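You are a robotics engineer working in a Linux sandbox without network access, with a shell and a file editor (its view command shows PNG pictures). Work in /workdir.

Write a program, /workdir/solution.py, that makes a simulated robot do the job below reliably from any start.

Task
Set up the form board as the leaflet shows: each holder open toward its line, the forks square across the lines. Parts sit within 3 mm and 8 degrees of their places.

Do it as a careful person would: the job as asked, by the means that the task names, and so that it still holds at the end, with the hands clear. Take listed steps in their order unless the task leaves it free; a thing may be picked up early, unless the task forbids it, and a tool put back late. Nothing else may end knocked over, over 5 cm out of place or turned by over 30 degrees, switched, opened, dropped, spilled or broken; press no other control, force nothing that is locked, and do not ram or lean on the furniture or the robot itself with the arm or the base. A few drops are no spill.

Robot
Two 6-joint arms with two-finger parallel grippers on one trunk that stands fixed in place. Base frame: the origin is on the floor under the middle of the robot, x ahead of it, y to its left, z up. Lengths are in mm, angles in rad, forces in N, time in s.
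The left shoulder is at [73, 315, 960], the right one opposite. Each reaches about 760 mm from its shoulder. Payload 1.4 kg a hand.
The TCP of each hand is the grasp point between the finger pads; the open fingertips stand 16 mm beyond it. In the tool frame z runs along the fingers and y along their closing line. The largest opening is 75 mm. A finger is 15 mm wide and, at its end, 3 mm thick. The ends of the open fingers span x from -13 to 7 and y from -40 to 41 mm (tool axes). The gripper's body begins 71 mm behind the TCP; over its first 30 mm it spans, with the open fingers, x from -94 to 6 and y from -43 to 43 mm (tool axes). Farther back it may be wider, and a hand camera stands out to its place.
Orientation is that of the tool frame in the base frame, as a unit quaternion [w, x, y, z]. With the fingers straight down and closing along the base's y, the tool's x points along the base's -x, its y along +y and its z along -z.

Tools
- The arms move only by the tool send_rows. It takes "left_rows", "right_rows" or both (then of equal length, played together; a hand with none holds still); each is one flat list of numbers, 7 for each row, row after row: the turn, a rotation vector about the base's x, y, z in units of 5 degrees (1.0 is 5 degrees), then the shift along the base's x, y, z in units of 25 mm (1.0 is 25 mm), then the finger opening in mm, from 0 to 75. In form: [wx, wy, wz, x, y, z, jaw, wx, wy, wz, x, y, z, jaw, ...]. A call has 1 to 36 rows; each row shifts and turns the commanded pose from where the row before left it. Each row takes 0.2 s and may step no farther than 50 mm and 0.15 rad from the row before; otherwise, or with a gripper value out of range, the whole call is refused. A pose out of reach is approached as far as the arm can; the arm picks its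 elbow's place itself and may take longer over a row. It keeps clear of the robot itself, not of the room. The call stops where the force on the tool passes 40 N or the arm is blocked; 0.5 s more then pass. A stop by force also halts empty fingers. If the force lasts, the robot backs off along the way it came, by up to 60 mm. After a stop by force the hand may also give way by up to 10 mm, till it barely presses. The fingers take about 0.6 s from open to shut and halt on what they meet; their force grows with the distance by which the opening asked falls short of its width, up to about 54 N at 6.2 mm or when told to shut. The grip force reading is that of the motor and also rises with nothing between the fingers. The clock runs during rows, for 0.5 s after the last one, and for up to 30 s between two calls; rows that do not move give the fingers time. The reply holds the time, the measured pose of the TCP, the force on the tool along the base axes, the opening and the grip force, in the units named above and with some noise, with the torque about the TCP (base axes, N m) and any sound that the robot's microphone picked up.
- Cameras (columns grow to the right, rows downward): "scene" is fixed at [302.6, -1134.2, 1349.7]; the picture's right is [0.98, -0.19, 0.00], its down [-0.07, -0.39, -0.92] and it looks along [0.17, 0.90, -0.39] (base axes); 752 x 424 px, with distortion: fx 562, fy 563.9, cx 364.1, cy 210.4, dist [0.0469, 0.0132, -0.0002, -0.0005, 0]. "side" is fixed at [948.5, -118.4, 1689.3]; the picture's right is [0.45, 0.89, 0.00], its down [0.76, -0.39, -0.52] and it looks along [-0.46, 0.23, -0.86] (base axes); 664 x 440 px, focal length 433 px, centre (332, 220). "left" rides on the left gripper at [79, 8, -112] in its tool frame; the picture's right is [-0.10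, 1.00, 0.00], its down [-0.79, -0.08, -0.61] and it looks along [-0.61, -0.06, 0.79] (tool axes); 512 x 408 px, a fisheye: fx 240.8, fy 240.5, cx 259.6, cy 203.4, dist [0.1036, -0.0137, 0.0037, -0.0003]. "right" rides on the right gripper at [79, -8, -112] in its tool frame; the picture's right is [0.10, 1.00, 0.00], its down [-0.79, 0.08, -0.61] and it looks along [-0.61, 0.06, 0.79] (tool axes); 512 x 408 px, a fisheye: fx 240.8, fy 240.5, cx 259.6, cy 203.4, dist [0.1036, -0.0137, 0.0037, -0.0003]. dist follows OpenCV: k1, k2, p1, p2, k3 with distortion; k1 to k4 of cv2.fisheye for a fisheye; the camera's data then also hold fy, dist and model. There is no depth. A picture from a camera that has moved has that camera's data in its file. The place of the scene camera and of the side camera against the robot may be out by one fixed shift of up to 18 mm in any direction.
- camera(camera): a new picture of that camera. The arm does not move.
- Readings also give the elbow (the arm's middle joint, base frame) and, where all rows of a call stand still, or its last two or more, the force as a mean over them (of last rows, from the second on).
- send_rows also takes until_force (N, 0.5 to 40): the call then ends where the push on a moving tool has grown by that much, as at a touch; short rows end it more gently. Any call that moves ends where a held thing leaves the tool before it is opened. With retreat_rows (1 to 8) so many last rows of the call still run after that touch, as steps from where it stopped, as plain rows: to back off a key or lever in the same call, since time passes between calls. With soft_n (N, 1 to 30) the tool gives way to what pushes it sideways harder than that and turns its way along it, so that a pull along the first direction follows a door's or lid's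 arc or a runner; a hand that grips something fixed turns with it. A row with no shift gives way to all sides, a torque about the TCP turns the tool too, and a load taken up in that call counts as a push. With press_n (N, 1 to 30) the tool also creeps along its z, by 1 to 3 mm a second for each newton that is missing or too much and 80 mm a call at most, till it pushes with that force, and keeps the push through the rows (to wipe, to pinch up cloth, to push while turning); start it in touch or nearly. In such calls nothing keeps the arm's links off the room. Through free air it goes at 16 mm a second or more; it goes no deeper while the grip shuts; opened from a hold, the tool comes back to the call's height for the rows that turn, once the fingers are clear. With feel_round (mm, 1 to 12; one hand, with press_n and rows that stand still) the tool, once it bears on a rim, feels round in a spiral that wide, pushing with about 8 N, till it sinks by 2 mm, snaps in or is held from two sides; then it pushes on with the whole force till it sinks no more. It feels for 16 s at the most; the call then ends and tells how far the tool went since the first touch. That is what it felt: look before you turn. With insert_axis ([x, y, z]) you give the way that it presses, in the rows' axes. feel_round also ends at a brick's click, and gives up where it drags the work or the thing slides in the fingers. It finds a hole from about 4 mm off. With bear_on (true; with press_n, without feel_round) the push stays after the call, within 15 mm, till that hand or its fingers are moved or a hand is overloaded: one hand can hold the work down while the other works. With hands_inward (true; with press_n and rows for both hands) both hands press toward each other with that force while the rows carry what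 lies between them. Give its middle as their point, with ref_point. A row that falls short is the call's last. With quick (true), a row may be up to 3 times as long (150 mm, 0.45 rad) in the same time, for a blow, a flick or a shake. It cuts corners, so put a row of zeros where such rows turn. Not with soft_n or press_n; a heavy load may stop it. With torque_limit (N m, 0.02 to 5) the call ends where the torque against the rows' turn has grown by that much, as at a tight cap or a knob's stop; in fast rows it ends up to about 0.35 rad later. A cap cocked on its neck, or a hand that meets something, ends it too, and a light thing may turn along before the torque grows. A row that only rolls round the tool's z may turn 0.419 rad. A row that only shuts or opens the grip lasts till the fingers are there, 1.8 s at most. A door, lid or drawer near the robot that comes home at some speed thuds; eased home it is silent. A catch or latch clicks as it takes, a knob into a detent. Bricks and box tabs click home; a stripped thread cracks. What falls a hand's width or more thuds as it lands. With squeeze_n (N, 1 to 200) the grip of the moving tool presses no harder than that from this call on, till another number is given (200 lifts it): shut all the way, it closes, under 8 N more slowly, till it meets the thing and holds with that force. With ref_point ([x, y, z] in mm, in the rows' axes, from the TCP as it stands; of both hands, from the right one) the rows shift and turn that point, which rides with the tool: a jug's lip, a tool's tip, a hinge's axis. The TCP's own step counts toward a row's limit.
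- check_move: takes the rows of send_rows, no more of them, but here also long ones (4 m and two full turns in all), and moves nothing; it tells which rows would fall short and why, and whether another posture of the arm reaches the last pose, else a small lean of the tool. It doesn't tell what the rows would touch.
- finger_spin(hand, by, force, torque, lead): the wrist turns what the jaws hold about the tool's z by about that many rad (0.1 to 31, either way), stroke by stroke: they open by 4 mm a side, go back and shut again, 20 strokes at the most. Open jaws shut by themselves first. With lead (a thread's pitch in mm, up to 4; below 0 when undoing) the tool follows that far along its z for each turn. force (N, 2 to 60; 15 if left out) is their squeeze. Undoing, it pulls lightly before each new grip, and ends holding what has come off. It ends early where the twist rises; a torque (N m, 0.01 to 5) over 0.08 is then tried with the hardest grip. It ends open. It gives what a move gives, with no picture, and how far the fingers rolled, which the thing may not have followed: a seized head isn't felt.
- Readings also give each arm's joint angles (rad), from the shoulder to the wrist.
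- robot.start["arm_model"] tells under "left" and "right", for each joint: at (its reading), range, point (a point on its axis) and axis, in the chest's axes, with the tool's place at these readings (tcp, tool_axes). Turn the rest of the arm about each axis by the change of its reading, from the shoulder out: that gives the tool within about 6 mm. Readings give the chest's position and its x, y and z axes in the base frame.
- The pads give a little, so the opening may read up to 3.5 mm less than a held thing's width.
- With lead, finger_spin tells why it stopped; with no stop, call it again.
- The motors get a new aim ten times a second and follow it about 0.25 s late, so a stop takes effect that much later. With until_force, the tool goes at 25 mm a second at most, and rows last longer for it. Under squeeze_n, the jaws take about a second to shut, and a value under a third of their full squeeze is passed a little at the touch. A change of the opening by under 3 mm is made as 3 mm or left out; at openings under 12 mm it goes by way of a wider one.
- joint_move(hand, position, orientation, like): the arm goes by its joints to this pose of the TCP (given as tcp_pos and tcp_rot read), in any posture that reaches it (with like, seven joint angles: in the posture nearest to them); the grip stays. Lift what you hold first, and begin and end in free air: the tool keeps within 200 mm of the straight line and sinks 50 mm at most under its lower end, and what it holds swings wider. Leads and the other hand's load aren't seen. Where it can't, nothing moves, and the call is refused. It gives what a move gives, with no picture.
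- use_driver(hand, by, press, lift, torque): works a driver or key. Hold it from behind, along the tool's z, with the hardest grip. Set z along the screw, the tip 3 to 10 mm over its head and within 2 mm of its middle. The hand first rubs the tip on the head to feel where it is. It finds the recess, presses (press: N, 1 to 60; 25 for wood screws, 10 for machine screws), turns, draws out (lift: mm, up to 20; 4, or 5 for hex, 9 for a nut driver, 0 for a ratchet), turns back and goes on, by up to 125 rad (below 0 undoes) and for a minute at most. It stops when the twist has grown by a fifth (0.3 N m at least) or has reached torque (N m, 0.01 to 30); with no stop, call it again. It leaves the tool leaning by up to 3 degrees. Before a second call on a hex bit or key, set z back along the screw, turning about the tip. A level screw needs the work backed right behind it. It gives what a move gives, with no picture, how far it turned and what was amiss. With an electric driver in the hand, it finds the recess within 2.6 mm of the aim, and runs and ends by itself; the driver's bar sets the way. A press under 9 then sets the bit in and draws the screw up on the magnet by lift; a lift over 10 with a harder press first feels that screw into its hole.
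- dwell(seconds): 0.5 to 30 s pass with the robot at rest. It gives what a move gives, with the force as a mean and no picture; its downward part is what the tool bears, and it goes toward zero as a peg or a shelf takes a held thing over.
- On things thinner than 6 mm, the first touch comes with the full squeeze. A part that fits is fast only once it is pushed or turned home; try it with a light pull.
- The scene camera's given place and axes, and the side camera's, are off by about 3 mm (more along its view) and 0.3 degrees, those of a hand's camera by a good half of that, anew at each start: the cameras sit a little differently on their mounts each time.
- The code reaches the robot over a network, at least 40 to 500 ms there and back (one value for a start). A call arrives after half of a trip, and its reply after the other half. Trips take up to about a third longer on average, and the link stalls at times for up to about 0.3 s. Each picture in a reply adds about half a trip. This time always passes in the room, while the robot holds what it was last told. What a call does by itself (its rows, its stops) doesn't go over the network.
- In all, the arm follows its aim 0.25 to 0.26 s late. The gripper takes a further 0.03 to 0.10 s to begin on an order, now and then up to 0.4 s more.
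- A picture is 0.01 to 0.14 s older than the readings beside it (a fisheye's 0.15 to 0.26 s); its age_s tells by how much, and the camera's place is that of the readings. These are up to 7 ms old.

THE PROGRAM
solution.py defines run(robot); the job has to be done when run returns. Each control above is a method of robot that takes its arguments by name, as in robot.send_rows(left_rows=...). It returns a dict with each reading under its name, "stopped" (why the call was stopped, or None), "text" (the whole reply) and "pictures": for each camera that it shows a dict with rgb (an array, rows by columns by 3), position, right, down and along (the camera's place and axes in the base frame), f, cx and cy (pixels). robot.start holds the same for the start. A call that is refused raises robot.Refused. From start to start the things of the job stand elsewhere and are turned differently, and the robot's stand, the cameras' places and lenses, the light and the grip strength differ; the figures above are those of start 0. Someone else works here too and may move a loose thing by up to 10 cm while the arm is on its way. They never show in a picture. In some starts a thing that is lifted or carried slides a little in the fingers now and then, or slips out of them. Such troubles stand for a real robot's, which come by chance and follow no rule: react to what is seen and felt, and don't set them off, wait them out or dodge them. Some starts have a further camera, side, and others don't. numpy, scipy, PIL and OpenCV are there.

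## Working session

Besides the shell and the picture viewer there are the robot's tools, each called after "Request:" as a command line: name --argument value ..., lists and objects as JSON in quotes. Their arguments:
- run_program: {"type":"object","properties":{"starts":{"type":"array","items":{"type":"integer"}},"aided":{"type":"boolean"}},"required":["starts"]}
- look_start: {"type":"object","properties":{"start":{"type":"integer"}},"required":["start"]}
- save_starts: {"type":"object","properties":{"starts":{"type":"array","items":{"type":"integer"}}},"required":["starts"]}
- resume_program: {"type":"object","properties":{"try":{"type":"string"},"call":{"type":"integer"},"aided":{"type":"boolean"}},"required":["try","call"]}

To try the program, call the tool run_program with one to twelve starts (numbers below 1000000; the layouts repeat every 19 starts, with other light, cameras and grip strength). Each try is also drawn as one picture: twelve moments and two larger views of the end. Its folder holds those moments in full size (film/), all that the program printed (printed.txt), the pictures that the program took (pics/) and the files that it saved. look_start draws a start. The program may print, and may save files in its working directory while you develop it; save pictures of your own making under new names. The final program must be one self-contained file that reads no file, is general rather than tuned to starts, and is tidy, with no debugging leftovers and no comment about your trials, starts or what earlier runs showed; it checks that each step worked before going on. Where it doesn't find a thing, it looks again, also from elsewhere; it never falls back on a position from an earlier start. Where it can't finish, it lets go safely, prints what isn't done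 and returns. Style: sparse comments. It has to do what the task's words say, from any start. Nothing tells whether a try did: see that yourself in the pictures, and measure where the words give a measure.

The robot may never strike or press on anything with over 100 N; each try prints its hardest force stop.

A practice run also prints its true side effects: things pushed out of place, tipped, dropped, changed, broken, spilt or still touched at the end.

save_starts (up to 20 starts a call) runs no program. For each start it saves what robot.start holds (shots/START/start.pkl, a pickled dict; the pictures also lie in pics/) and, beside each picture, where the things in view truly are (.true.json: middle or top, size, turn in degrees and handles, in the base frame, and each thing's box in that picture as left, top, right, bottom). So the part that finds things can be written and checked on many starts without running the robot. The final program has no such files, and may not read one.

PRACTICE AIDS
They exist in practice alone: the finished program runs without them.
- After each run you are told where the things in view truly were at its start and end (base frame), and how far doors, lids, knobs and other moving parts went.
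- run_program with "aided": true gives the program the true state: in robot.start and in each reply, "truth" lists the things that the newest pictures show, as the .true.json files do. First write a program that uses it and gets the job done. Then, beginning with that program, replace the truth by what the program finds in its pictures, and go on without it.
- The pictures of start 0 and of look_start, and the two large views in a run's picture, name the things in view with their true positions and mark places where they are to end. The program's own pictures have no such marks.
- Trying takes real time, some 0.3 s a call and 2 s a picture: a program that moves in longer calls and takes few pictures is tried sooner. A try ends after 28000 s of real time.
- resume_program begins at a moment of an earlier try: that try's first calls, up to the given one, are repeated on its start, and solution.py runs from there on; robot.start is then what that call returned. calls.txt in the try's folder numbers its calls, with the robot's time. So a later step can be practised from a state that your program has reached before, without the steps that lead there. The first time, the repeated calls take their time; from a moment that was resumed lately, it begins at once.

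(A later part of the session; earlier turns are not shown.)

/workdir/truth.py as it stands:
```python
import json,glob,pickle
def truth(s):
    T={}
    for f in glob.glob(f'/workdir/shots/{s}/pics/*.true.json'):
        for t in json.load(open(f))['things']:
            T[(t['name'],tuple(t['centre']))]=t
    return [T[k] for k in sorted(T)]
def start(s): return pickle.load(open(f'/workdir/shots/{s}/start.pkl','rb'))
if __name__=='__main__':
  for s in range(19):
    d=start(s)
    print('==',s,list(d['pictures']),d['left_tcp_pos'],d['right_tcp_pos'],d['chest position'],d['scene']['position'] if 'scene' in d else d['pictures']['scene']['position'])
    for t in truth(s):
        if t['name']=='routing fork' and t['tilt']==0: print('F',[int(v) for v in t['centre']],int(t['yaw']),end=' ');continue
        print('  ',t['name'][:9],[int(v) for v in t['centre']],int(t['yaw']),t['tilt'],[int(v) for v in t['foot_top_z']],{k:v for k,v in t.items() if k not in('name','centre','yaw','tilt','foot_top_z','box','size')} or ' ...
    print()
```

```bash
cd /workdir && for d in runs/017_* runs/018_*; do echo "## $d"; grep -E "===|dragged|inspected yellow|gripped|TROUBLE" $d/log.txt | cut -c1-230 | head -24; done; cat dev/f3.py; cat dev/f1.py
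```

```text
## runs/017_start30
[47] inspected yellow [204.4 -60.   -2.2] tilt 88 yaw 82.8 [1.08 0.69 0.56 0.14] err [-0.8 -0.5 -0.3] tilt 88/90 dyaw -0.2 
[47] === NO STEP yellow [([204, -60, -2], 0)]
[51] inspected yellow [204.2 -60.5  -2. ] tilt 89 yaw 82.7 [1.11 0.67 0.62 0.12] err [-1.  -0.9 -0.1] tilt 89/90 dyaw -0.3 
[51] === DRAG yellow [204.2  -60.45  -2.02] [-26.4  -98.52   0.  ] [-0.12  0.66  0.74  0.98 -0.05  0.21  0.18  0.75 -0.64]
[54] dragged [-29.69 -87.25   0.22] [5.3 1.5 1.6]
[59] inspected yellow [ 179.1 -143.7   -1.9] tilt 89 yaw 79.5 [1.02 0.64 0.69 0.07] err [-0.1  0.1 -0. ] tilt 89/90 dyaw -0.5 
[59] === yellow [ 179 -143   -1] tilt 89 right cost 35.6 tool tilt 48 grasp at [0. 9. 7.] dir [-0.  -0.7  0.7] y [ 1. -0.  0.] RELAY [-110. -441.   -2.] t 196 cpu 59
[65] gripped 46.5 of 45.6
[72] inspected yellow [ 187.4 -140.1   -1.9] tilt 88 yaw 101.4 [1.1  0.67 0.64 0.25] err [-0.7 -0.9  0. ] tilt 88/90 dyaw -0.6 
[72] === NO STEP yellow [([187, -140, -1], 0)]
[76] inspected yellow [ 187.3 -139.6   -1.8] tilt 88 yaw 102.4 [1.04 0.66 0.55 0.1 ] err [-0.8 -0.5  0.1] tilt 88/90 dyaw 0.4 
[76] === DRAG yellow [ 187.29 -139.55   -1.77] [ -8.54 -31.88   0.  ] [-0.55 -0.35  0.76 -0.39  0.91  0.13 -0.74 -0.23 -0.64]
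[80] dragged [-20.75 -30.12 -13.89] [3.3 1.2 0. ]
[85] inspected yellow [ 186.7 -140.6   -2. ] tilt 88 yaw 103.5 [1.02 0.63 0.58 0.01] err [-0.4 -0.6 -0.1] tilt 88/90 dyaw 0.5 
[85] === yellow [ 186 -140   -1] tilt 88 right cost 15.4 tool tilt 47 grasp at [0. 9. 7.] dir [-0.  -0.7  0.7] y [ 1. -0.  0.] RELAY [-162. -400.   -2.] t 265 cpu 73
[87] === NO STEP yellow [([188, -140, -2], 0)]
[91] inspected yellow [ 187.4 -140.4   -1.7] tilt 87 yaw -77.6 [1.   0.63 0.47 0.01] err [ 0.4 -0.3  0.1] tilt 87/90 dyaw 179.4 
[91] === yellow [ 187 -140   -1] tilt 87 right cost 33.5 tool tilt 48 grasp at [ 0. -9.  7.] dir [0.  0.7 0.7] y [-1.  0.  0.] RELAY [-104.  -57.   18.] t 282 cpu 77
[97] gripped 44.1 of 45.6
[98] hold gripped w 44.1 stay [-0.  -0.2 -0.1] alt [3.9 1.1 0.9] gain 0.03 of 0.10 noreg err [-13.1   5.7   0.1] tilt 91/93 dyaw 173.1
[110] inspected yellow [-71.1 -49.1  17.8] tilt 89 yaw 105.6 [0.93 0.59 0.58 0.08] err [-1.1 -0.2 -0.3] tilt 89/90 dyaw -0.4 
[110] === yellow [-71 -49  17] tilt 89 right cost 10.0 tool tilt 1 grasp at [0. 0. 7.] dir [-0. -1.  0.] y [ 1. -0.  0.] RELAY [ -72. -475.   -8.] t 323 cpu 84
[114] gripped 45.0 of 45.6
[115] hold gripped w 45.0 stay [-0.  -0.3 -0.2] alt [ 2.3 -0.2 -0.3] gain 0.03 of 0.88  err [-0.2 -0.1 -0.9] tilt 88/90 dyaw -0.3
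## runs/017_start49
[37] inspected yellow [204.1 -60.1  -1.7] tilt 89 yaw 82.3 [1.07 0.7  0.56 0.08] err [-1.  -0.5  0.2] tilt 89/90 dyaw -0.7 
[37] === NO STEP yellow [([204, -60, -1], 0)]
[41] inspected yellow [204.4 -60.3  -2.2] tilt 89 yaw 82.2 [1.07 0.69 0.57 0.11] err [-0.8 -0.7 -0.3] tilt 89/90 dyaw -0.8 
[41] === DRAG yellow [204.38 -60.28  -2.19] [-26.4  -98.52   0.  ] [-0.12  0.66  0.74  0.98 -0.05  0.21  0.18  0.75 -0.64]
[44] dragged [-29.68 -89.91   0.25] [8.1 2.  1.5]
[49] inspected yellow [ 178.2 -143.    -2.1] tilt 89 yaw 80.5 [1.03 0.74 0.56 0.11] err [-0.9 -0.4 -0.2] tilt 89/90 dyaw 0.5 
[49] === yellow [ 178 -143   -2] tilt 89 right cost 14.7 tool tilt 48 grasp at [0. 9. 7.] dir [-0.  -0.7  0.7] y [ 1. -0.  0.] RELAY [-146. -454.   -2.] t 167 cpu 53
[55] gripped 46.4 of 45.6
[62] inspected yellow [ 182.3 -140.2   -2.3] tilt 89 yaw 94.2 [1.11 0.67 0.65 0.19] err [-0.9 -0.5 -0.4] tilt 89/90 dyaw -0.8 
[62] === yellow [ 182 -140   -2] tilt 89 right cost 33.6 tool tilt 46 grasp at [0. 9. 7.] dir [-0.  -0.7  0.7] y [ 1. -0.  0.] RELAY [-133. -445.   -2.] t 194 cpu 58
[64] === NO STEP yellow [([186, -139, -1], 0)]
[68] inspected yellow [ 181.9 -140.3   -1.9] tilt 90 yaw 95.9 [1.08 0.68 0.56 0.04] err [-1.3 -0.7  0.1] tilt 90/90 dyaw 0.9 
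[68] === yellow [ 181 -140   -1] tilt 90 right cost 34.0 tool tilt 45 grasp at [0. 9. 7.] dir [-0.  -0.7  0.7] y [ 1. -0.  0.] RELAY [-105. -429.   -2.] t 217 cpu 63
[70] === NO STEP yellow [([185, -139, -1], 0)]
[74] inspected yellow [ 182.8 -140.    -1.9] tilt 89 yaw 94.3 [0.99 0.67 0.5  0.07] err [-0.4 -0.4  0. ] tilt 89/90 dyaw -0.7 
[74] === yellow [ 182 -140   -1] tilt 89 right cost 16.6 tool tilt 46 grasp at [0. 9. 7.] dir [-0.  -0.7  0.7] y [ 1. -0.  0.] RELAY [-102. -454.   -2.] t 236 cpu 68
[76] === yellow [ 183 -136   -2] tilt 90 right cost 33.9 tool tilt 49 grasp at [0. 9. 7.] dir [-0.  -0.7  0.7] y [ 1. -0.  0.] RELAY [-162. -408.   -2.] t 244 cpu 69
[78] === NO STEP yellow [([185, -138, 0], 0)]
[82] inspected yellow [ 183.2 -140.    -2.3] tilt 89 yaw 95.1 [1.06 0.68 0.63 0.1 ] err [ 0.1 -0.4 -0.4] tilt 89/90 dyaw 0.1 
[82] === yellow [ 183 -140   -2] tilt 89 right cost 32.7 tool tilt 46 grasp at [0. 9. 7.] dir [-0.  -0.7  0.7] y [ 1. -0.  0.] RELAY [-144. -458.   -2.] t 260 cpu 75
[88] gripped 54.7 of 45.6
[95] inspected yellow [ 186.5 -142.9   -1.6] tilt 88 yaw 99.1 [1.07 0.67 0.6  0.13] err [-0.7 -0.5  0.3] tilt 88/90 dyaw -1.9 
[95] === NO STEP yellow [([186, -142, -1], 0)]
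[99] inspected yellow [ 186.5 -142.5   -2.2] tilt 89 yaw 100.4 [1.02 0.66 0.55 0.05] err [-0.7 -0.3 -0.2] tilt 89/90 dyaw -0.6 
## runs/018_start30
[45] inspected yellow [204.  -60.3  -1.8] tilt 88 yaw -98.7 [1.03 0.63 0.59 0.01] err [-1.2 -0.7  0.1] tilt 88/90 dyaw 178.3 
[45] === DRAG yellow [203.97 -60.35  -1.8 ] [ -25.46 -158.23    0.  ] [-0.13 -0.6   0.79 -0.85  0.48  0.22 -0.51 -0.64 -0.57]
[49] dragged [ -38.33 -143.29  -23.84] [ 7.4  2.2 -2.7]
[54] === DRAG yellow [ 176.18 -131.42    5.56] [ -44.24 -132.14    0.  ] [-0.61  0.22  0.76  0.47  0.87  0.13 -0.64  0.44 -0.64]
[58] dragged [ -69.53 -127.31  -36.2 ] [ 8.4 -0.1 -3.5]
[63] === yellow [ 158 -137   14] tilt 115 right cost 5.6 tool tilt 48 grasp at [ 9.  0. 16.] dir [-0.9  0.  -0.4] y [0. 1. 0.] RELAY [ -79. -418.    3.] t 217 cpu 72
[65] === yellow [ 175 -133    7] tilt 148 right cost 10.6 tool tilt 50 grasp at [ 9.  0. 12.] dir [-1.   0.   0.1] y [0. 1. 0.] RELAY [ -47. -136.   23.] t 224 cpu 74
[67] === DRAG yellow [ 180.24 -129.81    3.66] [ -44.36 -134.26    0.  ] [-0.57  0.16  0.8   0.47  0.87  0.15 -0.68  0.46 -0.57]
[73] dragged [ -71.67 -129.29  -38.9 ] [ 4.9  0.2 -2.2]
[78] === yellow [ 161 -143   16] tilt 93 right cost 8.2 tool tilt 51 grasp at [  8. -13.  12.] dir [-1.  -0.1  0. ] y [-0. -0. -1.] RELAY [ -48. -154.   23.] t 262 cpu 82
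[80] === DRAG yellow [ 180.   -129.04    3.17] [ -42.77 -134.81    0.  ] [-0.57  0.16  0.8   0.47  0.87  0.15 -0.68  0.46 -0.57]
[86] dragged [ -68.7  -129.67  -38.82] [ 4.6  0.5 -2.3]
[91] === yellow [ 185 -186   -2] tilt 89 right cost 13.0 tool tilt 49 grasp at [  0. -13.  12.] dir [-0.7  0.7  0. ] y [-0. -0. -1.] RELAY [  -2. -330.   23.] t 303 cpu 92
[97] gripped 23.4 of 23.3
[98] hold gripped w 23.4 stay [-0.  -0.2 -0.1] alt [2.7 3.4 1.5] gain 0.09 of 0.36 noreg err [ 0.3 -1.5  2.4] tilt 70/79 dyaw 1.2
[111] inspected yellow [  -5.6 -320.9   23.1] tilt 89 yaw -35.6 [0.98 0.48 0.77 0.25] err [-0.3 -0.4  0.1] tilt 89/90 dyaw 125.4 
[111] === yellow [  -5 -320   23] tilt 89 right cost 0.9 tool tilt 52 grasp at [ 0.  0. 16.] dir [-0.6  0.  -0.8] y [0. 1. 0.] DIRECT [ -90. -202.    0.] t 349 cpu 98
[116] gripped 35.3 of 35.6
[117] hold gripped w 35.3 stay [0.1 0.7 0.3] alt [0.9 0.5 0.2] gain 0.01 of 0.06  err [-1.2  0.1 -0.7] tilt 90/90 dyaw 38.2
[132] inspected yellow [ -89.8 -202.1   11.5] tilt 0 yaw 89.6 [1.18 0.68 0.79 0.25] err [ 0.2 -0.  -0.7] tilt 0/0 dyaw -0.4 SITS
## runs/018_start49
[45] inspected yellow [204.1 -60.7  -1.7] tilt 88 yaw 83.2 [1.15 0.72 0.61 0.17] err [-1.  -1.2  0.2] tilt 88/90 dyaw 0.2 
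[45] === DRAG yellow [204.13 -60.65  -1.68] [ -26.1  -158.16    0.  ] [-0.13 -0.6   0.79 -0.85  0.48  0.22 -0.51 -0.64 -0.57]
[51] dragged [ -37.47 -144.98  -22.79] [ 5.9  2.6 -1.2]
[56] === DRAG yellow [195.08 -66.82  -1.17] [ -17.11 -160.45    0.  ] [-0.59  0.17  0.79  0.54  0.81  0.23 -0.6   0.56 -0.57]
[62] dragged [ -32.97 -147.46  -23.52] [ 6.8  2.3 -0.9]
[67] === yellow [174 -93  23] tilt 79 right cost 8.4 tool tilt 51 grasp at [ 9.  0. 12.] dir [-0.8  0.   0.6] y [-0. -1.  0.] RELAY [-99. -89.  23.] t 223 cpu 73
[69] === DRAG yellow [195.18 -73.41  -1.21] [ -20.21 -159.89    0.  ] [-0.58  0.19  0.79  0.55  0.81  0.21 -0.6   0.56 -0.57]
[75] dragged [ -34.14 -143.65  -22.  ] [ 6.8  1.9 -1.5]
[80] === DRAG yellow [179.95 -91.    11.29] [ -20.74 -159.61    0.  ] [-0.61  0.01  0.79  0.29  0.93  0.21 -0.74  0.36 -0.57]
[86] dragged [ -43.67 -154.66  -34.66] [ 6.7  1.4 -1.9]
[91] === yellow [174 -76  18] tilt 20 right cost 8.6 tool tilt 55 grasp at [ 9.  0. 16.] dir [-1.   0.  -0.3] y [-0. -1.  0.] RELAY [ -77. -434.    3.] t 299 cpu 90
[93] === yellow [167 -72   5] tilt 71 right cost 7.9 tool tilt 50 grasp at [-9.  0. 16.] dir [ 0.4 -0.  -0.9] y [-0. -1.  0.] DIRECT [ -90. -202.    0.] t 306 cpu 91
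[95] === DRAG yellow [198.52 -72.91  -1.91] [ -23.35 -159.05    0.  ] [-0.58  0.19  0.79  0.55  0.81  0.21 -0.6   0.56 -0.57]
[101] dragged [ -36.93 -142.75  -21.18] [ 7.1  1.9 -1.8]
[106] === yellow [164 -78  17] tilt 27 right cost 9.5 tool tilt 56 grasp at [ 9.  0. 16.] dir [-1.   0.  -0.1] y [-0. -1.  0.] RELAY [-80. -22.  23.] t 344 cpu 99
[108] === DRAG yellow [189.79 -77.4   -1.86] [ -15.69 -157.03    0.  ] [-0.58  0.19  0.79  0.55  0.81  0.21 -0.6   0.56 -0.57]
[114] dragged [ -29.98 -141.66  -21.05] [ 7.   2.4 -1.2]
[119] inspected yellow [ 158.6 -222.4  -40.5] tilt 70 yaw 2.4 [-0.76  0.    0.    0.01] no truth 
[119] === DRAG yellow [189.77 -78.83  -1.19] [ -14.82 -161.37    0.  ] [-0.59  0.18  0.79  0.55  0.81  0.22 -0.6   0.56 -0.57]
[124] dragged [ -30.27 -144.47  -24.45] [ 6.6  1.7 -1.8]
[129] inspected yellow [ 172.6 -224.9  -44.4] tilt 63 yaw 55.6 [-0.78  0.   -0.03  0.  ] no truth 
[129] === DRAG yellow [182.81 -83.24  -1.5 ] [  -7.1  -163.62    0.  ] [-0.58  0.2   0.79  0.56  0.81  0.2  -0.6   0.56 -0.57]
[134] dragged [ -22.9  -147.63  -22.95] [ 0.7  2.8 -0.1]
[139] inspected yellow [ 162.  -223.     9.8] tilt 46 yaw 3.9 [-0.68 -0.55 -0.23  0.07] no truth 
## runs/018_start68
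[40] === DRAG yellow [204.36 -60.28  -1.6 ] [ -26.34 -158.12    0.  ] [-0.12  0.66  0.74  0.98 -0.05  0.21  0.18  0.75 -0.64]
[46] dragged [ -41.59 -146.13  -23.68] [ 3.8  0.7 -0.5]
[51] === DRAG yellow [179.61 -99.88  -1.28] [ -11.38 -161.19    0.  ] [-0.57  0.21  0.8   0.56  0.8   0.19 -0.6   0.56 -0.57]
[56] dragged [ -24.19 -144.77  -19.96] [ 7.3  1.9 -1.2]
[61] === DRAG yellow [ 176.32 -133.96    3.14] [ -46.9  -130.72    0.  ] [-0.62  0.2   0.76  0.46  0.88  0.14 -0.64  0.44 -0.64]
[66] dragged [ -72.69 -127.7   -35.81] [ 5.4  0.3 -3.4]
[71] inspected yellow [ 166.4 -259.5    7.2] tilt 93 yaw 163.4 [0.72 0.43 0.44 0.16] err [-15.4   0.5   9.5] tilt 93/90 dyaw 6.4 
[71] === yellow [ 166 -259    7] tilt 93 right cost 7.2 tool tilt 51 grasp at [  8. -13.  12.] dir [-0.9  0.5  0. ] y [-0. -0. -1.] RELAY [-93.  36.  23.] t 252 cpu 81
[73] === yellow [ 182 -259   -2] tilt 91 right cost 14.1 tool tilt 50 grasp at [  8. -13.  12.] dir [-0.7  0.7  0. ] y [-0. -0. -1.] RELAY [  -3. -202.   23.] t 257 cpu 83
[78] gripped 22.2 of 23.3
[79] hold gripped w 22.2 stay [0.4 0.4 0.2] alt [-0.5  3.2  3.4] gain 0.01 of -0.01  err [1.6 7.2 3.4] tilt 118/90 dyaw 1.3
[91] inspected yellow [ -18.1 -196.4   22.9] tilt 91 yaw -147.8 [0.87 0.63 0.71 0.25] err [ 0.1 -0.3 -0.1] tilt 91/90 dyaw -160.8 
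[91] === yellow [ -18 -196   22] tilt 91 right cost 7.7 tool tilt 46 grasp at [ 9.  0. 16.] dir [-0.7  0.  -0.7] y [0. 1. 0.] RELAY [-48. -84.  14.] t 298 cpu 90
[97] gripped 35.4 of 35.6
[98] hold gripped w 35.4 stay [0.6 0.4 0.2] alt [ 3.2 -0.3  2. ] gain 0.09 of 0.97  err [0.1 0.1 0.1] tilt 90/90 dyaw 113.2
[110] inspected yellow [-46.1 -81.8  25.9] tilt 0 yaw -94.8 [1.07 0.67 0.84 0.25] err [-0.1  0.2 -0.3] tilt 0/0 dyaw 0.2 
[110] === yellow [-46 -81  25] tilt 0 right cost 0.2 tool tilt 8 grasp at [ 9.  0. 16.] dir [-0.1  0.  -1. ] y [-0. -1.  0.] DIRECT [ -90. -202.    0.] t 339 cpu 97
[116] gripped 35.4 of 35.6
[117] hold gripped w 35.4 stay [0.7 0.3 0.3] alt [ 1.8 -0.5  1.5] gain 0.03 of 1.10  err [-0.1  0.4 -0.6] tilt 1/0 dyaw -0.3
[131] inspected yellow [ -90.1 -202.    11.9] tilt 0 yaw 90.8 [1.   0.66 0.58 0.15] err [-0.1 -0.  -0.3] tilt 0/0 dyaw 0.8 SITS
from f1 import *
import time
w=ideal(11)
for yaw,tip in ((83,0),(-97,0),(10,0),(83,.73),(30,PI/2)):
 R=rot(UP*rad(yaw))@rot((PI/2-tip,0,0));P=HOLDER.hull@R.T;T=pose(R,np.array([201,-59,0])-R@HOLDER.middle);T[2,3]=-20-P[:,2].min();w.parts=[];p=put(w,'yellow',T);print(yaw,tip)
 for k in range(5):
  t=time.time();ok=w.graspable(HOLDER,p.T,w.station)
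  print('  ',p.centre.round(),ok,round(time.time()-t,1),{a.name:(len(x[1]),x[1].min().round(1)) for a,x in w.picks(p,w.ground(p)).items()})
  if ok: break
  t=time.time();s=w.plan_drag(p);print('     drag',s and (s[2].round(),s[1][0,:3,1].round(2),(s[1]-s[1][0])[::2,:2,3].round().tolist()),round(time.time()-t,1))
  if not s: break
  p.T=shift(s[2])@p.T
from sol import *
import sys;sys.path.insert(0,'..')
from truth import start,truth
from fake import Dry
def ideal(n):
    rb=Dry(n);w=Job(rb)
    for a in w.arms: a.root_guess=shift(a.root_in_base-rb.B)
    L=[t for t in truth(n) if 'leaflet' in t['name']]
    if L:
        t=L[0];R=rot(UP*rad(t['yaw']+90));w.leaflet=pose(R,(np.array(t['centre'])-rb.B-R@(96,0,0))*(1,1,0))
    else: w.leaflet=shift((230,0,0))
    w.set_station();return w
def put(w,c,T): p=Part(c,Fit(T,None,1,1,1,1),0);w.parts.append(p);return p
if __name__=='__main__':
  for n in map(int,sys.argv[1:]):
    w=ideal(n);print('layout',n,w.robot.B[:2],w.leaflet[:2,3].round())
    for c,T in sorted(PLACES,key=lambda p:(list(STOCK).index(p[0]),-p[1][0,3])):
        m=MODELS[c];g=grasps_of(m);s=''
        best=np.inf
        for a in w.arms:
            cost,tools,_=w.options(a,m,T,g.tools,w.ground(),False);tot=cost+g.costs;k=tot.argmin();best=min(best,tot[k])
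            s+=' %s n%3d '%(a.name[0],np.isfinite(cost).sum())+('cost %.1f tilt %.0f y %s at %s'%(tot[k],np.degrees(np.arccos(-tools[k][2,2])),g.tools[k][:3,1].round(),carry(g.tools[k],PAD_MIDDLE).round()) if np.isfinite(tot[k]) else '')
        if best>3: print('  ',c,T[:2,3],s)
        put(w,c,T)
```

```bash
cd /workdir && for d in runs/019_*; do echo "## $d"; grep -E "DRAG|NO STEP|TROUBLE|no way|no room|replanned|SLID|missed|pushed|stock|CLEAR" $d/log.txt | cut -c1-200 | head -24; grep -c "===" $d/log.txt; done; ls runs/019_start48
```

```text
## runs/019_start48
[38] stock 15 {} open 15 leaflet [185.  14.] views 19
[384] stock 15 {} open 0 leaflet [185.  14.] views 45
20
## runs/019_start51
[36] stock 15 {} open 15 leaflet [238.  64.] views 18
[438] stock 15 {} open 0 leaflet [238.  64.] views 45
24
## runs/019_start54
[40] stock 15 {} open 15 leaflet [258.  42.] views 20
[252] === DRAG orange [-58.28 461.04 -10.94] [-133.84  -75.1     0.  ] [-0.54  0.84  0.    0.84  0.54  0.    0.    0.   -1.  ]
[261] === DRAG orange [-57.82 460.   -11.73] None None
[261] === NO STEP orange [([-57, 459, -11], 0)]
[265] === DRAG orange [-58.41 459.94 -11.21] [-134.32  -75.02    0.  ] [-0.54  0.84  0.    0.84  0.54  0.    0.    0.   -1.  ]
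[274] === DRAG orange [-59.27 462.51 -10.93] [-132.71  -77.97    0.  ] [-0.55  0.84  0.    0.84  0.55  0.    0.    0.   -1.  ]
[285] === DRAG orange [-55.14 466.8  -11.19] [-133.34  -76.54    0.  ] [-0.55  0.84  0.    0.84  0.55  0.    0.    0.   -1.  ]
[296] === DRAG orange [-65.63 457.32 -11.56] None None
[296] === NO STEP orange [([-65, 457, -11], 0)]
[403] stock 15 {} open 1 leaflet [258.  42.] views 45
[448] stock 14 {'white': 1} open 1 leaflet [258.  42.] views 45
[463] stock 15 {} open 0 leaflet [258.  42.] views 45
29
## runs/019_start55
[38] stock 15 {} open 15 leaflet [241. 126.] views 19
[76] === NO STEP blue [([220, -352, 6], 1)]
[351] stock 15 {} open 0 leaflet [241. 126.] views 45
20
## runs/019_start56
[38] stock 15 {} open 15 leaflet [239. 103.] views 19
[375] stock 15 {} open 0 leaflet [239. 103.] views 45
21
## runs/019_start72
[38] stock 15 {} open 15 leaflet [256. -12.] views 19
[77] pushed [ 0.96 -2.93  8.52] [-2.3 -2.7 -0.1]
[78] hold missed w 35.4 SLID [-6.8  0.7  5.2] alt [-6.8  0.7  5.2] gain 0.13 of 1.12  err [ 0.6  1.4 -1.1] tilt 6/8 dyaw -0.6
[379] hold missed w 12.7 stay [-0.1  0.2  1.8] alt [-0.3 -0.4  3. ] gain 0.02 of 0.66  err [-0.6  1.3  1.6] tilt 2/3 dyaw -1.7
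[406] stock 15 {} open 0 leaflet [256. -12.] views 45
23
calls.pkl
calls.txt
crops
film
film.png
log.txt
pics
printed.txt
solution.py
views.pkl
```

```bash
cd /workdir && sed -n '/^\[40\] stock/,+16p' runs/019_start54/log.txt | cut -c1-150; awk -F'[][]' '$2>=215 && $2<=305' runs/019_start54/log.txt | cut -c1-220 | head -70; echo ...; awk -F'[][]' '$2>=400' runs/019_start54/log.txt | grep -v "^\[...\]    " | cut -c1-220 | head -70
```

```text
[40] stock 15 {} open 15 leaflet [258.  42.] views 20
[40]     red [-140.1 -427.4    6.2] tilt 0 yaw 106.3 [1.17 0.67 0.83 0.25]
[40]     blue [ 202.7 -215.6   -2.4] tilt 90 yaw -100.2 [0.99 0.62 0.54 0.25]
[40]     yellow [  95.6 -421.2   -2.1] tilt 90 yaw -25.4 [0.95 0.7  0.59 0.25]
[40]     green [   9.2 -411.8    6.4] tilt 0 yaw 2.3 [1.13 0.68 0.74 0.25]
[40]     orange [  9.  439.6  -9.9] tilt 90 yaw -177.8 [1.08 0.87 0.39 0.25]
[40]     orange [-164.   422.    23.4] tilt 0 yaw 5.4 [0.94 0.65 0.45 0.25]
[40]     orange [-180.7   99.1   22.5] tilt 0 yaw -55.9 [1.07 0.8  0.4  0.25]
[40]     orange [284.5 367.2  22.4] tilt 0 yaw 49.2 [0.96 0.66 0.37 0.25]
[40]     black [ 24.9 308.1   9.2] tilt 0 yaw 0.2 [0.88 0.69 0.35 0.25]
[40]     black [ 75.1 362.2   9.2] tilt 0 yaw -179.4 [0.88 0.73 0.31 0.25]
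[40]     black [ 75.1 308.1   8.9] tilt 0 yaw -1.0 [0.84 0.62 0.33 0.25]
[40]     black [ 25.  362.3   9.2] tilt 0 yaw 0.2 [0.92 0.69 0.35 0.25]
[40]     black [125.  362.1   9.4] tilt 0 yaw 180.0 [0.46 0.37 0.28 0.25]
[40]     white [-126.4  267.1   -5.1] tilt 82 yaw -163.7 [1.04 0.63 0.84 0.25]
[40]     white [-187.    38.9    7.9] tilt 0 yaw -174.4 [1.06 0.52 0.8  0.25]
[40] === red [-140 -427    6] tilt 0 left cost 1.9 tool tilt 45 grasp at [ 9.  0. 16.] dir [-0.7  0.  -0.7] y [-0. -1.  0.] DIRECT [  0. 200.   0.] t 
[215] down [-0.13  0.44  0.88] [-2.2 -0.2  2.5]
[218] released orange [24.8 93.8 28.1] tilt 0 yaw 5.7 [0.67 0.47 0.3  0.25] err [-0.2 -0.1 -0.3] tilt 0/0 dyaw 0.0 SITS
[218] === orange [284 367  22] tilt 0 left cost 3.4 tool tilt 52 grasp at [ 0.  0. 32.] dir [ 0.8  0.  -0.6] y [0. 1. 0.] DIRECT [-27. -12.   0.] t 566 cpu 104
[220] before pick orange [283.7 367.2  22.7] tilt 0 yaw 51.1 [0.96 0.73 0.39 0.25] err [-0.3  0.2  0.3] tilt 0/0 dyaw 0.0 
[223] at grasp [ 0.2  -0.32 -0.02 -1.57 -0.83 -1.3 ] opening 42
[224] gripped 16.7 of 13
[225] hold gripped w 16.7 stay [ 0.2 -0.9 -0.6] alt [-12.4  -1.1   3. ] gain 0.08 of 0.37 noreg err [0.  0.7 0.4] tilt 1/1 dyaw 0.0
[229] hold carried w 16.7 stay [-0.  -0.1 -0.1] alt [-3.3  0.5 -0.4] gain 0.04 of 0.41  err [-1.  -0.3 -0.4] tilt 0/1 dyaw 0.0
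[230] over [-0.12 -0.45  2.98]
[231] down [0.45 1.22 0.59] [-0.9 -1.   5.6]
[234] released orange [-26.9 -12.2  28.1] tilt 0 yaw 0.0 [1.04 0.91 0.32 0.25] err [ 0.1 -0.2 -0.3] tilt 0/0 dyaw 0.0 SITS
[234] === orange [  9 439  -9] tilt 90 left cost 27.0 tool tilt 0 grasp at [ 0.  0. 16.] dir [1. 0. 0.] y [0. 1. 0.] RELAY [-82. 477. -10.] t 606 cpu 112
[236] before pick orange [  8.7 439.5  -9.7] tilt 91 yaw -177.4 [1.22 0.96 0.45 0.25] err [-0.1  0.1  1.4] tilt 91/91 dyaw 0.0 
[238] at grasp [-0.06 -0.11  0.17 -0.12 -0.62 -0.83] opening 42
[239] gripped 11.4 of 13
[240] hold gripped w 11.4 stay [ 0.4 -0.3 -0.3] alt [ 0.9 -0.5 -0.1] gain 0.01 of 0.49  err [-0.7  0.4  0. ] tilt 91/91 dyaw 0.0
[243] hold carried w 11.4 stay [0. 0. 0.] alt [ 2.4 -0.2  1.7] gain 0.03 of 0.39  err [-0.9  0.6  0.3] tilt 90/90 dyaw 0.0
[248] released orange [-58.3 460.7 -10.8] tilt 92 yaw 67.4 [1.23 0.9  0.44 0.25] err [0.4 0.3 0.3] tilt 92/91 dyaw 0.0 
[252] inspected orange [-58.3 461.  -10.9] tilt 93 yaw 86.3 [1.2  0.91 0.4  0.22] err [0.5 0.7 0.4] tilt 93/91 dyaw 0.0 
[252] === DRAG orange [-58.28 461.04 -10.94] [-133.84  -75.1     0.  ] [-0.54  0.84  0.    0.84  0.54  0.    0.    0.   -1.  ]
[256] dragged [-134.18  -80.36   -4.62] [ 1.8  1.9 -0.4]
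[259] review orange [-178.74  393.45  -10.94] [-0.93 -0.13  1.    1.2 ] [-0.42 -0.4  -0.06  0.02] [38.33  1.62]
[261] === DRAG orange [-57.82 460.   -11.73] None None
[261] === NO STEP orange [([-57, 459, -11], 0)]
[265] inspected orange [-58.4 459.9 -11.2] tilt 92 yaw -122.1 [1.18 0.9  0.36 0.14] err [ 1.3  0.5 -1. ] tilt 92/91 dyaw 0.0 
[265] === DRAG orange [-58.41 459.94 -11.21] [-134.32  -75.02    0.  ] [-0.54  0.84  0.    0.84  0.54  0.    0.    0.   -1.  ]
[269] dragged [-134.83  -80.07   -3.61] [ 1.5  2.4 -1.8]
[272] review orange [-179.3   392.42  -11.21] [-0.98 -0.17  1.    1.18] [-0.03  0.    0.    0.  ] [53.9  0.8]
[274] === DRAG orange [-59.27 462.51 -10.93] [-132.71  -77.97    0.  ] [-0.55  0.84  0.    0.84  0.55  0.    0.    0.   -1.  ]
[280] dragged [-133.46  -83.82   -4.84] [ 1.5  1.9 -1.2]
[283] review orange [-178.71  392.34  -10.93] [-0.87 -0.1   0.81  1.17] [-0.    0.   -0.07  0.02] [40.37  1.53]
[285] === DRAG orange [-55.14 466.8  -11.19] [-133.34  -76.54    0.  ] [-0.55  0.84  0.    0.84  0.55  0.    0.    0.   -1.  ]
[291] dragged [-134.35  -82.21   -5.16] [ 1.5  2.4 -1.3]
[294] review orange [-175.15  397.91  -11.19] [-1.04 -0.18  1.    1.19] [-0.03 -0.    0.    0.  ] [54.    0.66]
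[296] === DRAG orange [-65.63 457.32 -11.56] None None
[296] === NO STEP orange [([-65, 457, -11], 0)]
[302] inspected orange [-67.2 457.1 -10.1] tilt 91 yaw 51.1 [1.1  0.92 0.41 0.17] err [-0.2  0.1  0. ] tilt 91/91 dyaw 0.0 
[302] === black [ 75 308   8] tilt 0 left cost 1.1 tool tilt 0 grasp at [ 0.  0. 12.] dir [ 0.  0. -1.] y [0. 1. 0.] DIRECT [66. 70.  0.] t 869 cpu 231
[304] before pick black [ 75.1 308.3   8.7] tilt 0 yaw -0.6 [0.7  0.66 0.31 0.25] err [0.1 0.3 0.7] tilt 0/0 dyaw -0.6 
...
[403] inspected red [ -0.  200.1  12.1] tilt 0 yaw -90.2 [1.29 0.75 0.84 0.25] err [-0.   0.1 -0.1] tilt 0/0 dyaw -0.2 SITS
[403] inspected blue [118.   70.2  12.4] tilt 0 yaw -179.8 [1.17 0.73 0.78 0.25] err [-0.   0.2  0.2] tilt 0/0 dyaw 0.2 SITS
[403] inspected yellow [ -89.8 -201.9   12. ] tilt 0 yaw 90.3 [1.19 0.7  0.85 0.25] err [ 0.2  0.1 -0.2] tilt 0/0 dyaw 0.3 SITS
[403] inspected green [  80. -200.   12.] tilt 0 yaw 135.2 [0.84 0.58 0.65 0.15] err [ 0.  -0.  -0.2] tilt 0/0 dyaw 0.2 SITS
[403] inspected orange [  28.8 -108.3   27.6] tilt 0 yaw -55.3 [0.87 0.68 0.33 0.25] err [-0.2 -0.3 -0.8] tilt 0/0 dyaw 0.0 SITS
[403] inspected orange [25.  93.9 27.7] tilt 0 yaw -33.9 [0.81 0.64 0.32 0.25] err [ 0.  -0.1 -0.7] tilt 0/0 dyaw 0.0 SITS
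[403] inspected orange [-26.7 -12.1  27.6] tilt 0 yaw 41.8 [0.88 0.69 0.33 0.25] err [ 0.3 -0.1 -0.8] tilt 0/0 dyaw 0.0 SITS
[403] inspected black [  35.  -155.1    9.5] tilt 0 yaw -134.9 [0.71 0.5  0.31 0.25] err [ 0.  -0.1  1.5] tilt 0/0 dyaw 0.1 SITS
[403] inspected black [  0.3 -74.9   9.5] tilt 0 yaw 0.1 [0.63 0.38 0.33 0.25] err [0.4 0.  1.4] tilt 0/0 dyaw -0.9 SITS
[403] inspected black [66.5 69.8  9.4] tilt 0 yaw 89.8 [0.61 0.48 0.19 0.25] err [ 0.5 -0.2  1.4] tilt 0/0 dyaw -0.2 SITS
[403] inspected black [ -89.5 -105.3    9.2] tilt 0 yaw -1.0 [0.68 0.48 0.29 0.25] err [ 0.5 -0.3  1.1] tilt 0/0 dyaw -1.0 SITS
[403] inspected black [  0.2 140.4   8.8] tilt 0 yaw -178.3 [0.61 0.39 0.26 0.25] err [0.2 0.4 0.8] tilt 0/0 dyaw 0.7 SITS
[403] inspected white [ -89.7 -148.7   13.9] tilt 0 yaw -63.9 [0.13 0.01 0.2  0.07] err [ 0.3 -0.7 -0.2] tilt 0/0 dyaw 0.0 SITS
[403] inspected white [ 0.2 21.9 13.9] tilt 0 yaw 10.1 [0.12 0.01 0.19 0.09] err [ 0.1 -0.1 -0.2] tilt 0/0 dyaw 0.0 SITS
[403] stock 15 {} open 1 leaflet [258.  42.] views 45
[403] === orange [-67 457 -10] tilt 91 left cost 11.7 tool tilt 1 grasp at [ 0.  0. 16.] dir [1. 0. 0.] y [0. 1. 0.] RELAY [ 70. 321.  10.] t 1116 cpu 280
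[406] before pick orange [-67.5 457.3  -9.8] tilt 89 yaw 49.8 [1.08 0.96 0.47 0.25] err [-0.4  0.4  0.1] tilt 89/91 dyaw 0.0 
[408] at grasp [-0.1   0.04  0.12 -0.19  0.05 -1.35] opening 42
[409] gripped 11.8 of 13
[410] hold gripped w 11.8 stay [0.7 0.1 0.2] alt [ 3.  -0.4  1.6] gain 0.05 of 0.43  err [-0.   0.5 -0.4] tilt 90/91 dyaw 0.0
[413] hold carried w 11.8 stay [0.1 0.  0. ] alt [ 1.4  0.  -0.1] gain 0.01 of 0.58  err [ 0.4  0.4 -0.1] tilt 89/90 dyaw 0.0
[418] review orange [ 58.07 346.56   9.94] [-1.01 -0.03  1.    1.08] [0.93 0.86 0.47 0.25] [19.68  0.02]
[418] released orange [ 75.5 355.6   9.8] tilt 91 yaw 27.5 [0.96 0.9  0.47 0.25] err [ 0.2 -0.1 -0.1] tilt 91/91 dyaw 0.0 
[422] inspected orange [ 75.4 355.6  10.2] tilt 90 yaw -154.8 [1.16 0.9  0.48 0.16] err [ 0.2 -0.1  0.2] tilt 90/91 dyaw 0.0 
[422] === orange [ 75 355  10] tilt 90 left cost 4.5 tool tilt 45 grasp at [ 0.  0. 32.] dir [ 0.7  0.  -0.7] y [0. 1. 0.] DIRECT [-55. -61.   0.] t 1170 cpu 288
[424] before pick orange [ 75.5 355.2  10.3] tilt 90 yaw -154.4 [1.13 0.88 0.44 0.25] err [ 0.2 -0.6  0.4] tilt 90/91 dyaw 0.0 
[427] at grasp [ 0.08  0.38  0.02  1.95 -0.73 -1.93] opening 42
[428] gripped 16.3 of 13
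[429] hold gripped w 16.3 stay [0.3 0.3 0.4] alt [ 6.1 -4.7  7.5] gain 0.07 of 0.94  err [ 0.9 -0.8  0.8] tilt 91/90 dyaw 0.0
[433] hold carried w 16.3 stay [-0.  -0.2 -0.1] alt [-5.9 -0.4  1.9] gain 0.04 of 0.35  err [-0.8 -0.4 -1.4] tilt 0/1 dyaw 0.0
[435] over [0.84 0.67 3.04]
[436] down [ 1.76 -1.5   0.01] [-2.6  0.9  5.9]
[439] released orange [-55.1 -61.1  28.2] tilt 0 yaw -1.1 [1.   0.81 0.35 0.25] err [-0.1 -0.1 -0.2] tilt 0/0 dyaw 0.0 SITS
[448] inspected red [  0.  200.2  12. ] tilt 0 yaw -90.5 [1.25 0.68 0.77 0.25] err [ 0.   0.2 -0.2] tilt 0/0 dyaw -0.5 SITS
[448] inspected blue [118.1  70.   12.1] tilt 0 yaw -179.8 [0.84 0.51 0.66 0.25] err [ 0.1  0.  -0.1] tilt 0/0 dyaw 0.2 SITS
[448] inspected yellow [ -89.9 -201.7   12. ] tilt 0 yaw 89.6 [0.96 0.66 0.67 0.25] err [ 0.1  0.3 -0.2] tilt 0/0 dyaw -0.4 SITS
[448] inspected green [  79.9 -199.6   11.8] tilt 0 yaw 133.7 [0.67 0.43 0.47 0.14] err [-0.1  0.4 -0.4] tilt 0/0 dyaw -1.3 SITS
[448] inspected orange [  28.8 -108.2   27.7] tilt 0 yaw -20.6 [0.83 0.7  0.32 0.25] err [-0.2 -0.2 -0.7] tilt 0/0 dyaw 0.0 SITS
[448] inspected orange [25.  93.9 27.6] tilt 0 yaw -8.7 [0.89 0.69 0.35 0.25] err [ 0.  -0.1 -0.8] tilt 0/0 dyaw 0.0 SITS
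[448] inspected orange [-26.6 -12.1  27.8] tilt 0 yaw 32.4 [0.84 0.67 0.31 0.25] err [ 0.4 -0.1 -0.6] tilt 0/0 dyaw 0.0 SITS
[448] inspected black [  35.1 -154.8    9. ] tilt 0 yaw 44.4 [0.43 0.35 0.17 0.25] err [0.1 0.2 1. ] tilt 0/0 dyaw -0.6 SITS
[448] inspected black [  0.2 -75.1   9.4] tilt 0 yaw 0.2 [0.8  0.6  0.33 0.25] err [ 0.2 -0.1  1.4] tilt 0/0 dyaw -0.8 SITS
[448] inspected black [66.3 70.   8.7] tilt 0 yaw -87.7 [0.42 0.32 0.15 0.16] err [ 0.3 -0.   0.7] tilt 0/0 dyaw 2.3 SITS
[448] inspected black [ -89.7 -105.2    9.1] tilt 0 yaw -3.0 [0.63 0.54 0.24 0.25] err [ 0.3 -0.2  1.1] tilt 0/0 dyaw -3.0 SITS
[448] inspected black [  0.2 140.2   9.3] tilt 0 yaw -179.2 [0.69 0.48 0.29 0.25] err [0.2 0.2 1.3] tilt 0/0 dyaw -0.2 SITS
[448] inspected white [ -89.8 -148.1   14.1] tilt 0 yaw -15.1 [-0.04 -0.02 -0.04  0.16] err [ 0.2 -0.1  0. ] tilt 0/0 dyaw 0.0 SITS
[448] inspected white [ 0.3 21.7 13.8] tilt 0 yaw -50.1 [0.16 0.05 0.24 0.05] err [ 0.2 -0.3 -0.3] tilt 0/0 dyaw 0.0 SITS
[448] inspected orange [-54.8 -61.2  27.5] tilt 0 yaw 85.9 [0.66 0.65 0.34 0.18] err [ 0.2 -0.2 -0.9] tilt 0/0 dyaw 0.0 SITS
[448] stock 14 {'white': 1} open 1 leaflet [258.  42.] views 45
[463] inspected red [  0.  199.8  11.7] tilt 0 yaw -89.9 [1.2  0.69 0.79 0.25] err [ 0.  -0.2 -0.5] tilt 0/0 dyaw 0.1 SITS
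[463] inspected blue [118.2  69.9  12. ] tilt 0 yaw 179.8 [0.76 0.57 0.57 0.25] err [ 0.2 -0.1 -0.2] tilt 0/0 dyaw -0.2 SITS
[463] inspected yellow [ -89.9 -202.    11.6] tilt 0 yaw 90.3 [0.97 0.72 0.94 0.25] err [ 0.1  0.  -0.6] tilt 0/0 dyaw 0.3 SITS
[463] inspected green [  80.1 -200.    11.2] tilt 0 yaw 134.9 [0.77 0.49 0.58 0.2 ] err [ 0.1  0.  -1. ] tilt 0/0 dyaw -0.1 SITS
[463] inspected orange [  28.9 -108.4   27.6] tilt 0 yaw 9.2 [0.69 0.55 0.34 0.25] err [-0.1 -0.4 -0.8] tilt 0/0 dyaw 0.0 SITS
[463] inspected orange [25.  93.6 28.1] tilt 0 yaw -14.0 [0.85 0.65 0.32 0.14] err [-0.  -0.4 -0.3] tilt 0/0 dyaw 0.0 SITS
[463] inspected orange [-26.9 -12.   27.7] tilt 0 yaw 30.1 [0.85 0.69 0.33 0.2 ] err [ 0.1 -0.  -0.7] tilt 0/0 dyaw 0.0 SITS
[463] inspected black [  35.2 -155.1    8.9] tilt 0 yaw 45.3 [0.62 0.45 0.26 0.25] err [ 0.2 -0.1  0.9] tilt 0/0 dyaw 0.3 SITS
[463] inspected black [  0.1 -75.1   9.3] tilt 0 yaw -1.1 [0.58 0.42 0.3  0.25] err [ 0.1 -0.1  1.3] tilt 0/0 dyaw -2.1 SITS
[463] inspected black [66.2 69.7  9.4] tilt 0 yaw -89.9 [0.25 0.2  0.16 0.25] err [ 0.2 -0.3  1.4] tilt 0/0 dyaw 0.1 SITS
[463] inspected black [ -89.7 -105.1    8.9] tilt 0 yaw -1.1 [0.71 0.61 0.35 0.25] err [ 0.3 -0.1  0.9] tilt 0/0 dyaw -1.1 SITS
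[463] inspected black [  0.  140.2   9.8] tilt 0 yaw 0.0 [0.39 0.31 0.24 0.25] err [0.1 0.2 1.7] tilt 0/0 dyaw -1.0 SITS
[463] inspected white [ 0.  21.8 14. ] tilt 0 yaw -0.2 [ 0.16 -0.02  0.31  0.12] err [-0.  -0.2 -0.1] tilt 0/0 dyaw 0.0 SITS
[463] inspected orange [-54.8 -61.2  27.8] tilt 0 yaw 84.3 [0.91 0.72 0.35 0.25] err [ 0.2 -0.2 -0.6] tilt 0/0 dyaw 0.0 SITS
[463] inspected white [ -89.9 -148.2   13.6] tilt 0 yaw 39.1 [0.11 0.01 0.17 0.06] err [ 0.1 -0.2 -0.5] tilt 0/0 dyaw 0.0 SITS
[463] stock 15 {} open 0 leaflet [258.  42.] views 45
```

```bash
cd /workdir && awk -F'[][]' '$2>=66 && $2<=112' runs/019_start55/log.txt | cut -c1-220 | head -40; sed -n '/^\[38\] stock/,+5p' runs/019_start55/log.txt
```

```text
[67] hold carried w 35.4 stay [0.  0.4 0.2] alt [ 0.6 -0.   1.1] gain 0.03 of 0.81  err [-1.  -2.5 -1.3] tilt 0/0 dyaw -0.2
[67] review black [125.05 362.35   9.59] [-0.    0.28  0.94  0.65] [0.42 0.09 0.27 0.08] [0.76 0.52]
[70] over [-1.72 -0.79  1.92]
[71] down [-1.55  0.15 -1.21] [-4.6 -5.3  1.8]
[74] review black [125.05 362.35   9.59] [0.02 0.25 0.94 0.65] [0.43 0.21 0.31 0.13] [0.52 0.15]
[74] released red [  0.5 200.1  12.3] tilt 0 yaw -89.7 [1.09 0.72 0.59 0.25] err [0.5 0.1 0.1] tilt 0/0 dyaw 0.3 SITS
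[74] === blue [ 176 -347    6] tilt 0 right cost 1.0 tool tilt 38 grasp at [ 9.  0. 16.] dir [-0.6  0.  -0.8] y [-0. -1.  0.] DIRECT [118.  70.   0.] t 210 cpu 61
[76] review blue [ 176.83 -347.03    6.32] [-0.44 -0.16  1.    1.33] [0.58 0.41 0.25 0.18] [40.35  1.81]
[76] before pick blue [ 220.8 -352.3    6.2] tilt 104 yaw 5.5 [0.63 0.39 0.33 0.25] err [-6.4  4.2  5.2] tilt 104/0 dyaw -144.5 
[76] === NO STEP blue [([220, -352, 6], 1)]
[82] inspected blue [ 230.9 -358.2    6. ] tilt 0 yaw 150.3 [1.39 0.75 0.96 0.25] err [-0.1 -0.2 -0.2] tilt 0/0 dyaw 0.3 
[82] === blue [ 230 -358    5] tilt 0 right cost 1.8 tool tilt 45 grasp at [-9.  0. 16.] dir [-0.7  0.  -0.7] y [-0. -1.  0.] DIRECT [118.  70.   0.] t 231 cpu 65
[84] before pick blue [ 231.  -358.6    6. ] tilt 0 yaw 150.3 [1.29 0.74 0.87 0.25] err [ 0.  -0.6 -0.2] tilt 0/0 dyaw 0.3 
[87] at grasp [-0.31 -0.6   0.01 -4.52  1.61  0.19] opening 58
[88] gripped 35.4 of 35.6
[89] hold gripped w 35.4 stay [ 0.  -0.3 -0.2] alt [-0.3 -1.   1.1] gain 0.04 of 0.69 noreg err [ 1.5 -0.3 -0.1] tilt 1/1 dyaw -0.2
[92] hold carried w 35.4 stay [ 0.  0. -0.] alt [0.6 0.  0. ] gain 0.02 of 0.78  err [ 0.9  0.4 -0.9] tilt 0/0 dyaw 0.0
[94] over [0.08 0.56 2.7 ]
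[95] down [ 1.92 -0.18 -0.01] [-6.3 -4.2  1.6]
[98] released blue [118.   70.1  11.6] tilt 0 yaw 179.8 [1.06 0.67 0.65 0.25] err [ 0.  -0.9 -0.6] tilt 0/0 dyaw -0.2 SITS
[98] === yellow [  56 -258    4] tilt 35 right cost 1.9 tool tilt 35 grasp at [ 0.  9. 12.] dir [ 0.  0. -1.] y [ 1. -0.  0.] DIRECT [ -90. -202.    0.] t 267 cpu 69
[100] before pick yellow [  56.4 -258.6    4.6] tilt 35 yaw 179.8 [1.22 0.74 0.87 0.25] err [-0.6 -1.   0.2] tilt 35/33 dyaw -0.2 
[102] at grasp [-0.12 -0.01 -0.18 -0.59  0.32 -0.93] opening 68
[103] gripped 45.2 of 45.6
[104] hold gripped w 45.2 stay [-0.1 -0.3 -0.2] alt [ 0.2 -1.   0.9] gain 0.05 of 1.21  err [ 0.2 -1.  -0.4] tilt 34/33 dyaw -0.0
[107] hold carried w 45.2 stay [ 0. -0.  0.] alt [ 0.6 -0.1  0.2] gain 0.02 of 0.94  err [ 0.1  0.4 -0.8] tilt 0/1 dyaw -0.0
[108] over [0.64 0.38 2.65]
[109] down [-0.25 -0.06 -0.03] [-2.5 -0.7  4.5]
[112] released yellow [ -90.  -201.8   11. ] tilt 0 yaw 90.2 [1.36 0.76 0.91 0.25] err [-0.   0.2 -1.2] tilt 0/0 dyaw 0.2 SITS
[112] === green [-103 -429    5] tilt 0 right cost 0.2 tool tilt 7 grasp at [ 9.  0. 16.] dir [-0.1  0.  -1. ] y [-0. -1.  0.] DIRECT [  80. -200.    0.] t 302 cpu 73
[38] stock 15 {} open 15 leaflet [241. 126.] views 19
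[38]     red [-172.  -314.     6.2] tilt 0 yaw 22.7 [1.29 0.73 0.88 0.25]
[38]     blue [ 176.8 -347.     6.3] tilt 0 yaw 148.8 [1.33 0.76 0.9  0.25]
[38]     yellow [  56.6 -258.6    4.4] tilt 35 yaw 179.7 [1.13 0.75 0.8  0.25]
[38]     green [-103.8 -429.2    5.9] tilt 0 yaw 127.8 [0.97 0.57 0.64 0.25]
[38]     orange [123.1 247.5   3.9] tilt 67 yaw 14.4 [1.04 0.78 0.38 0.25]
```

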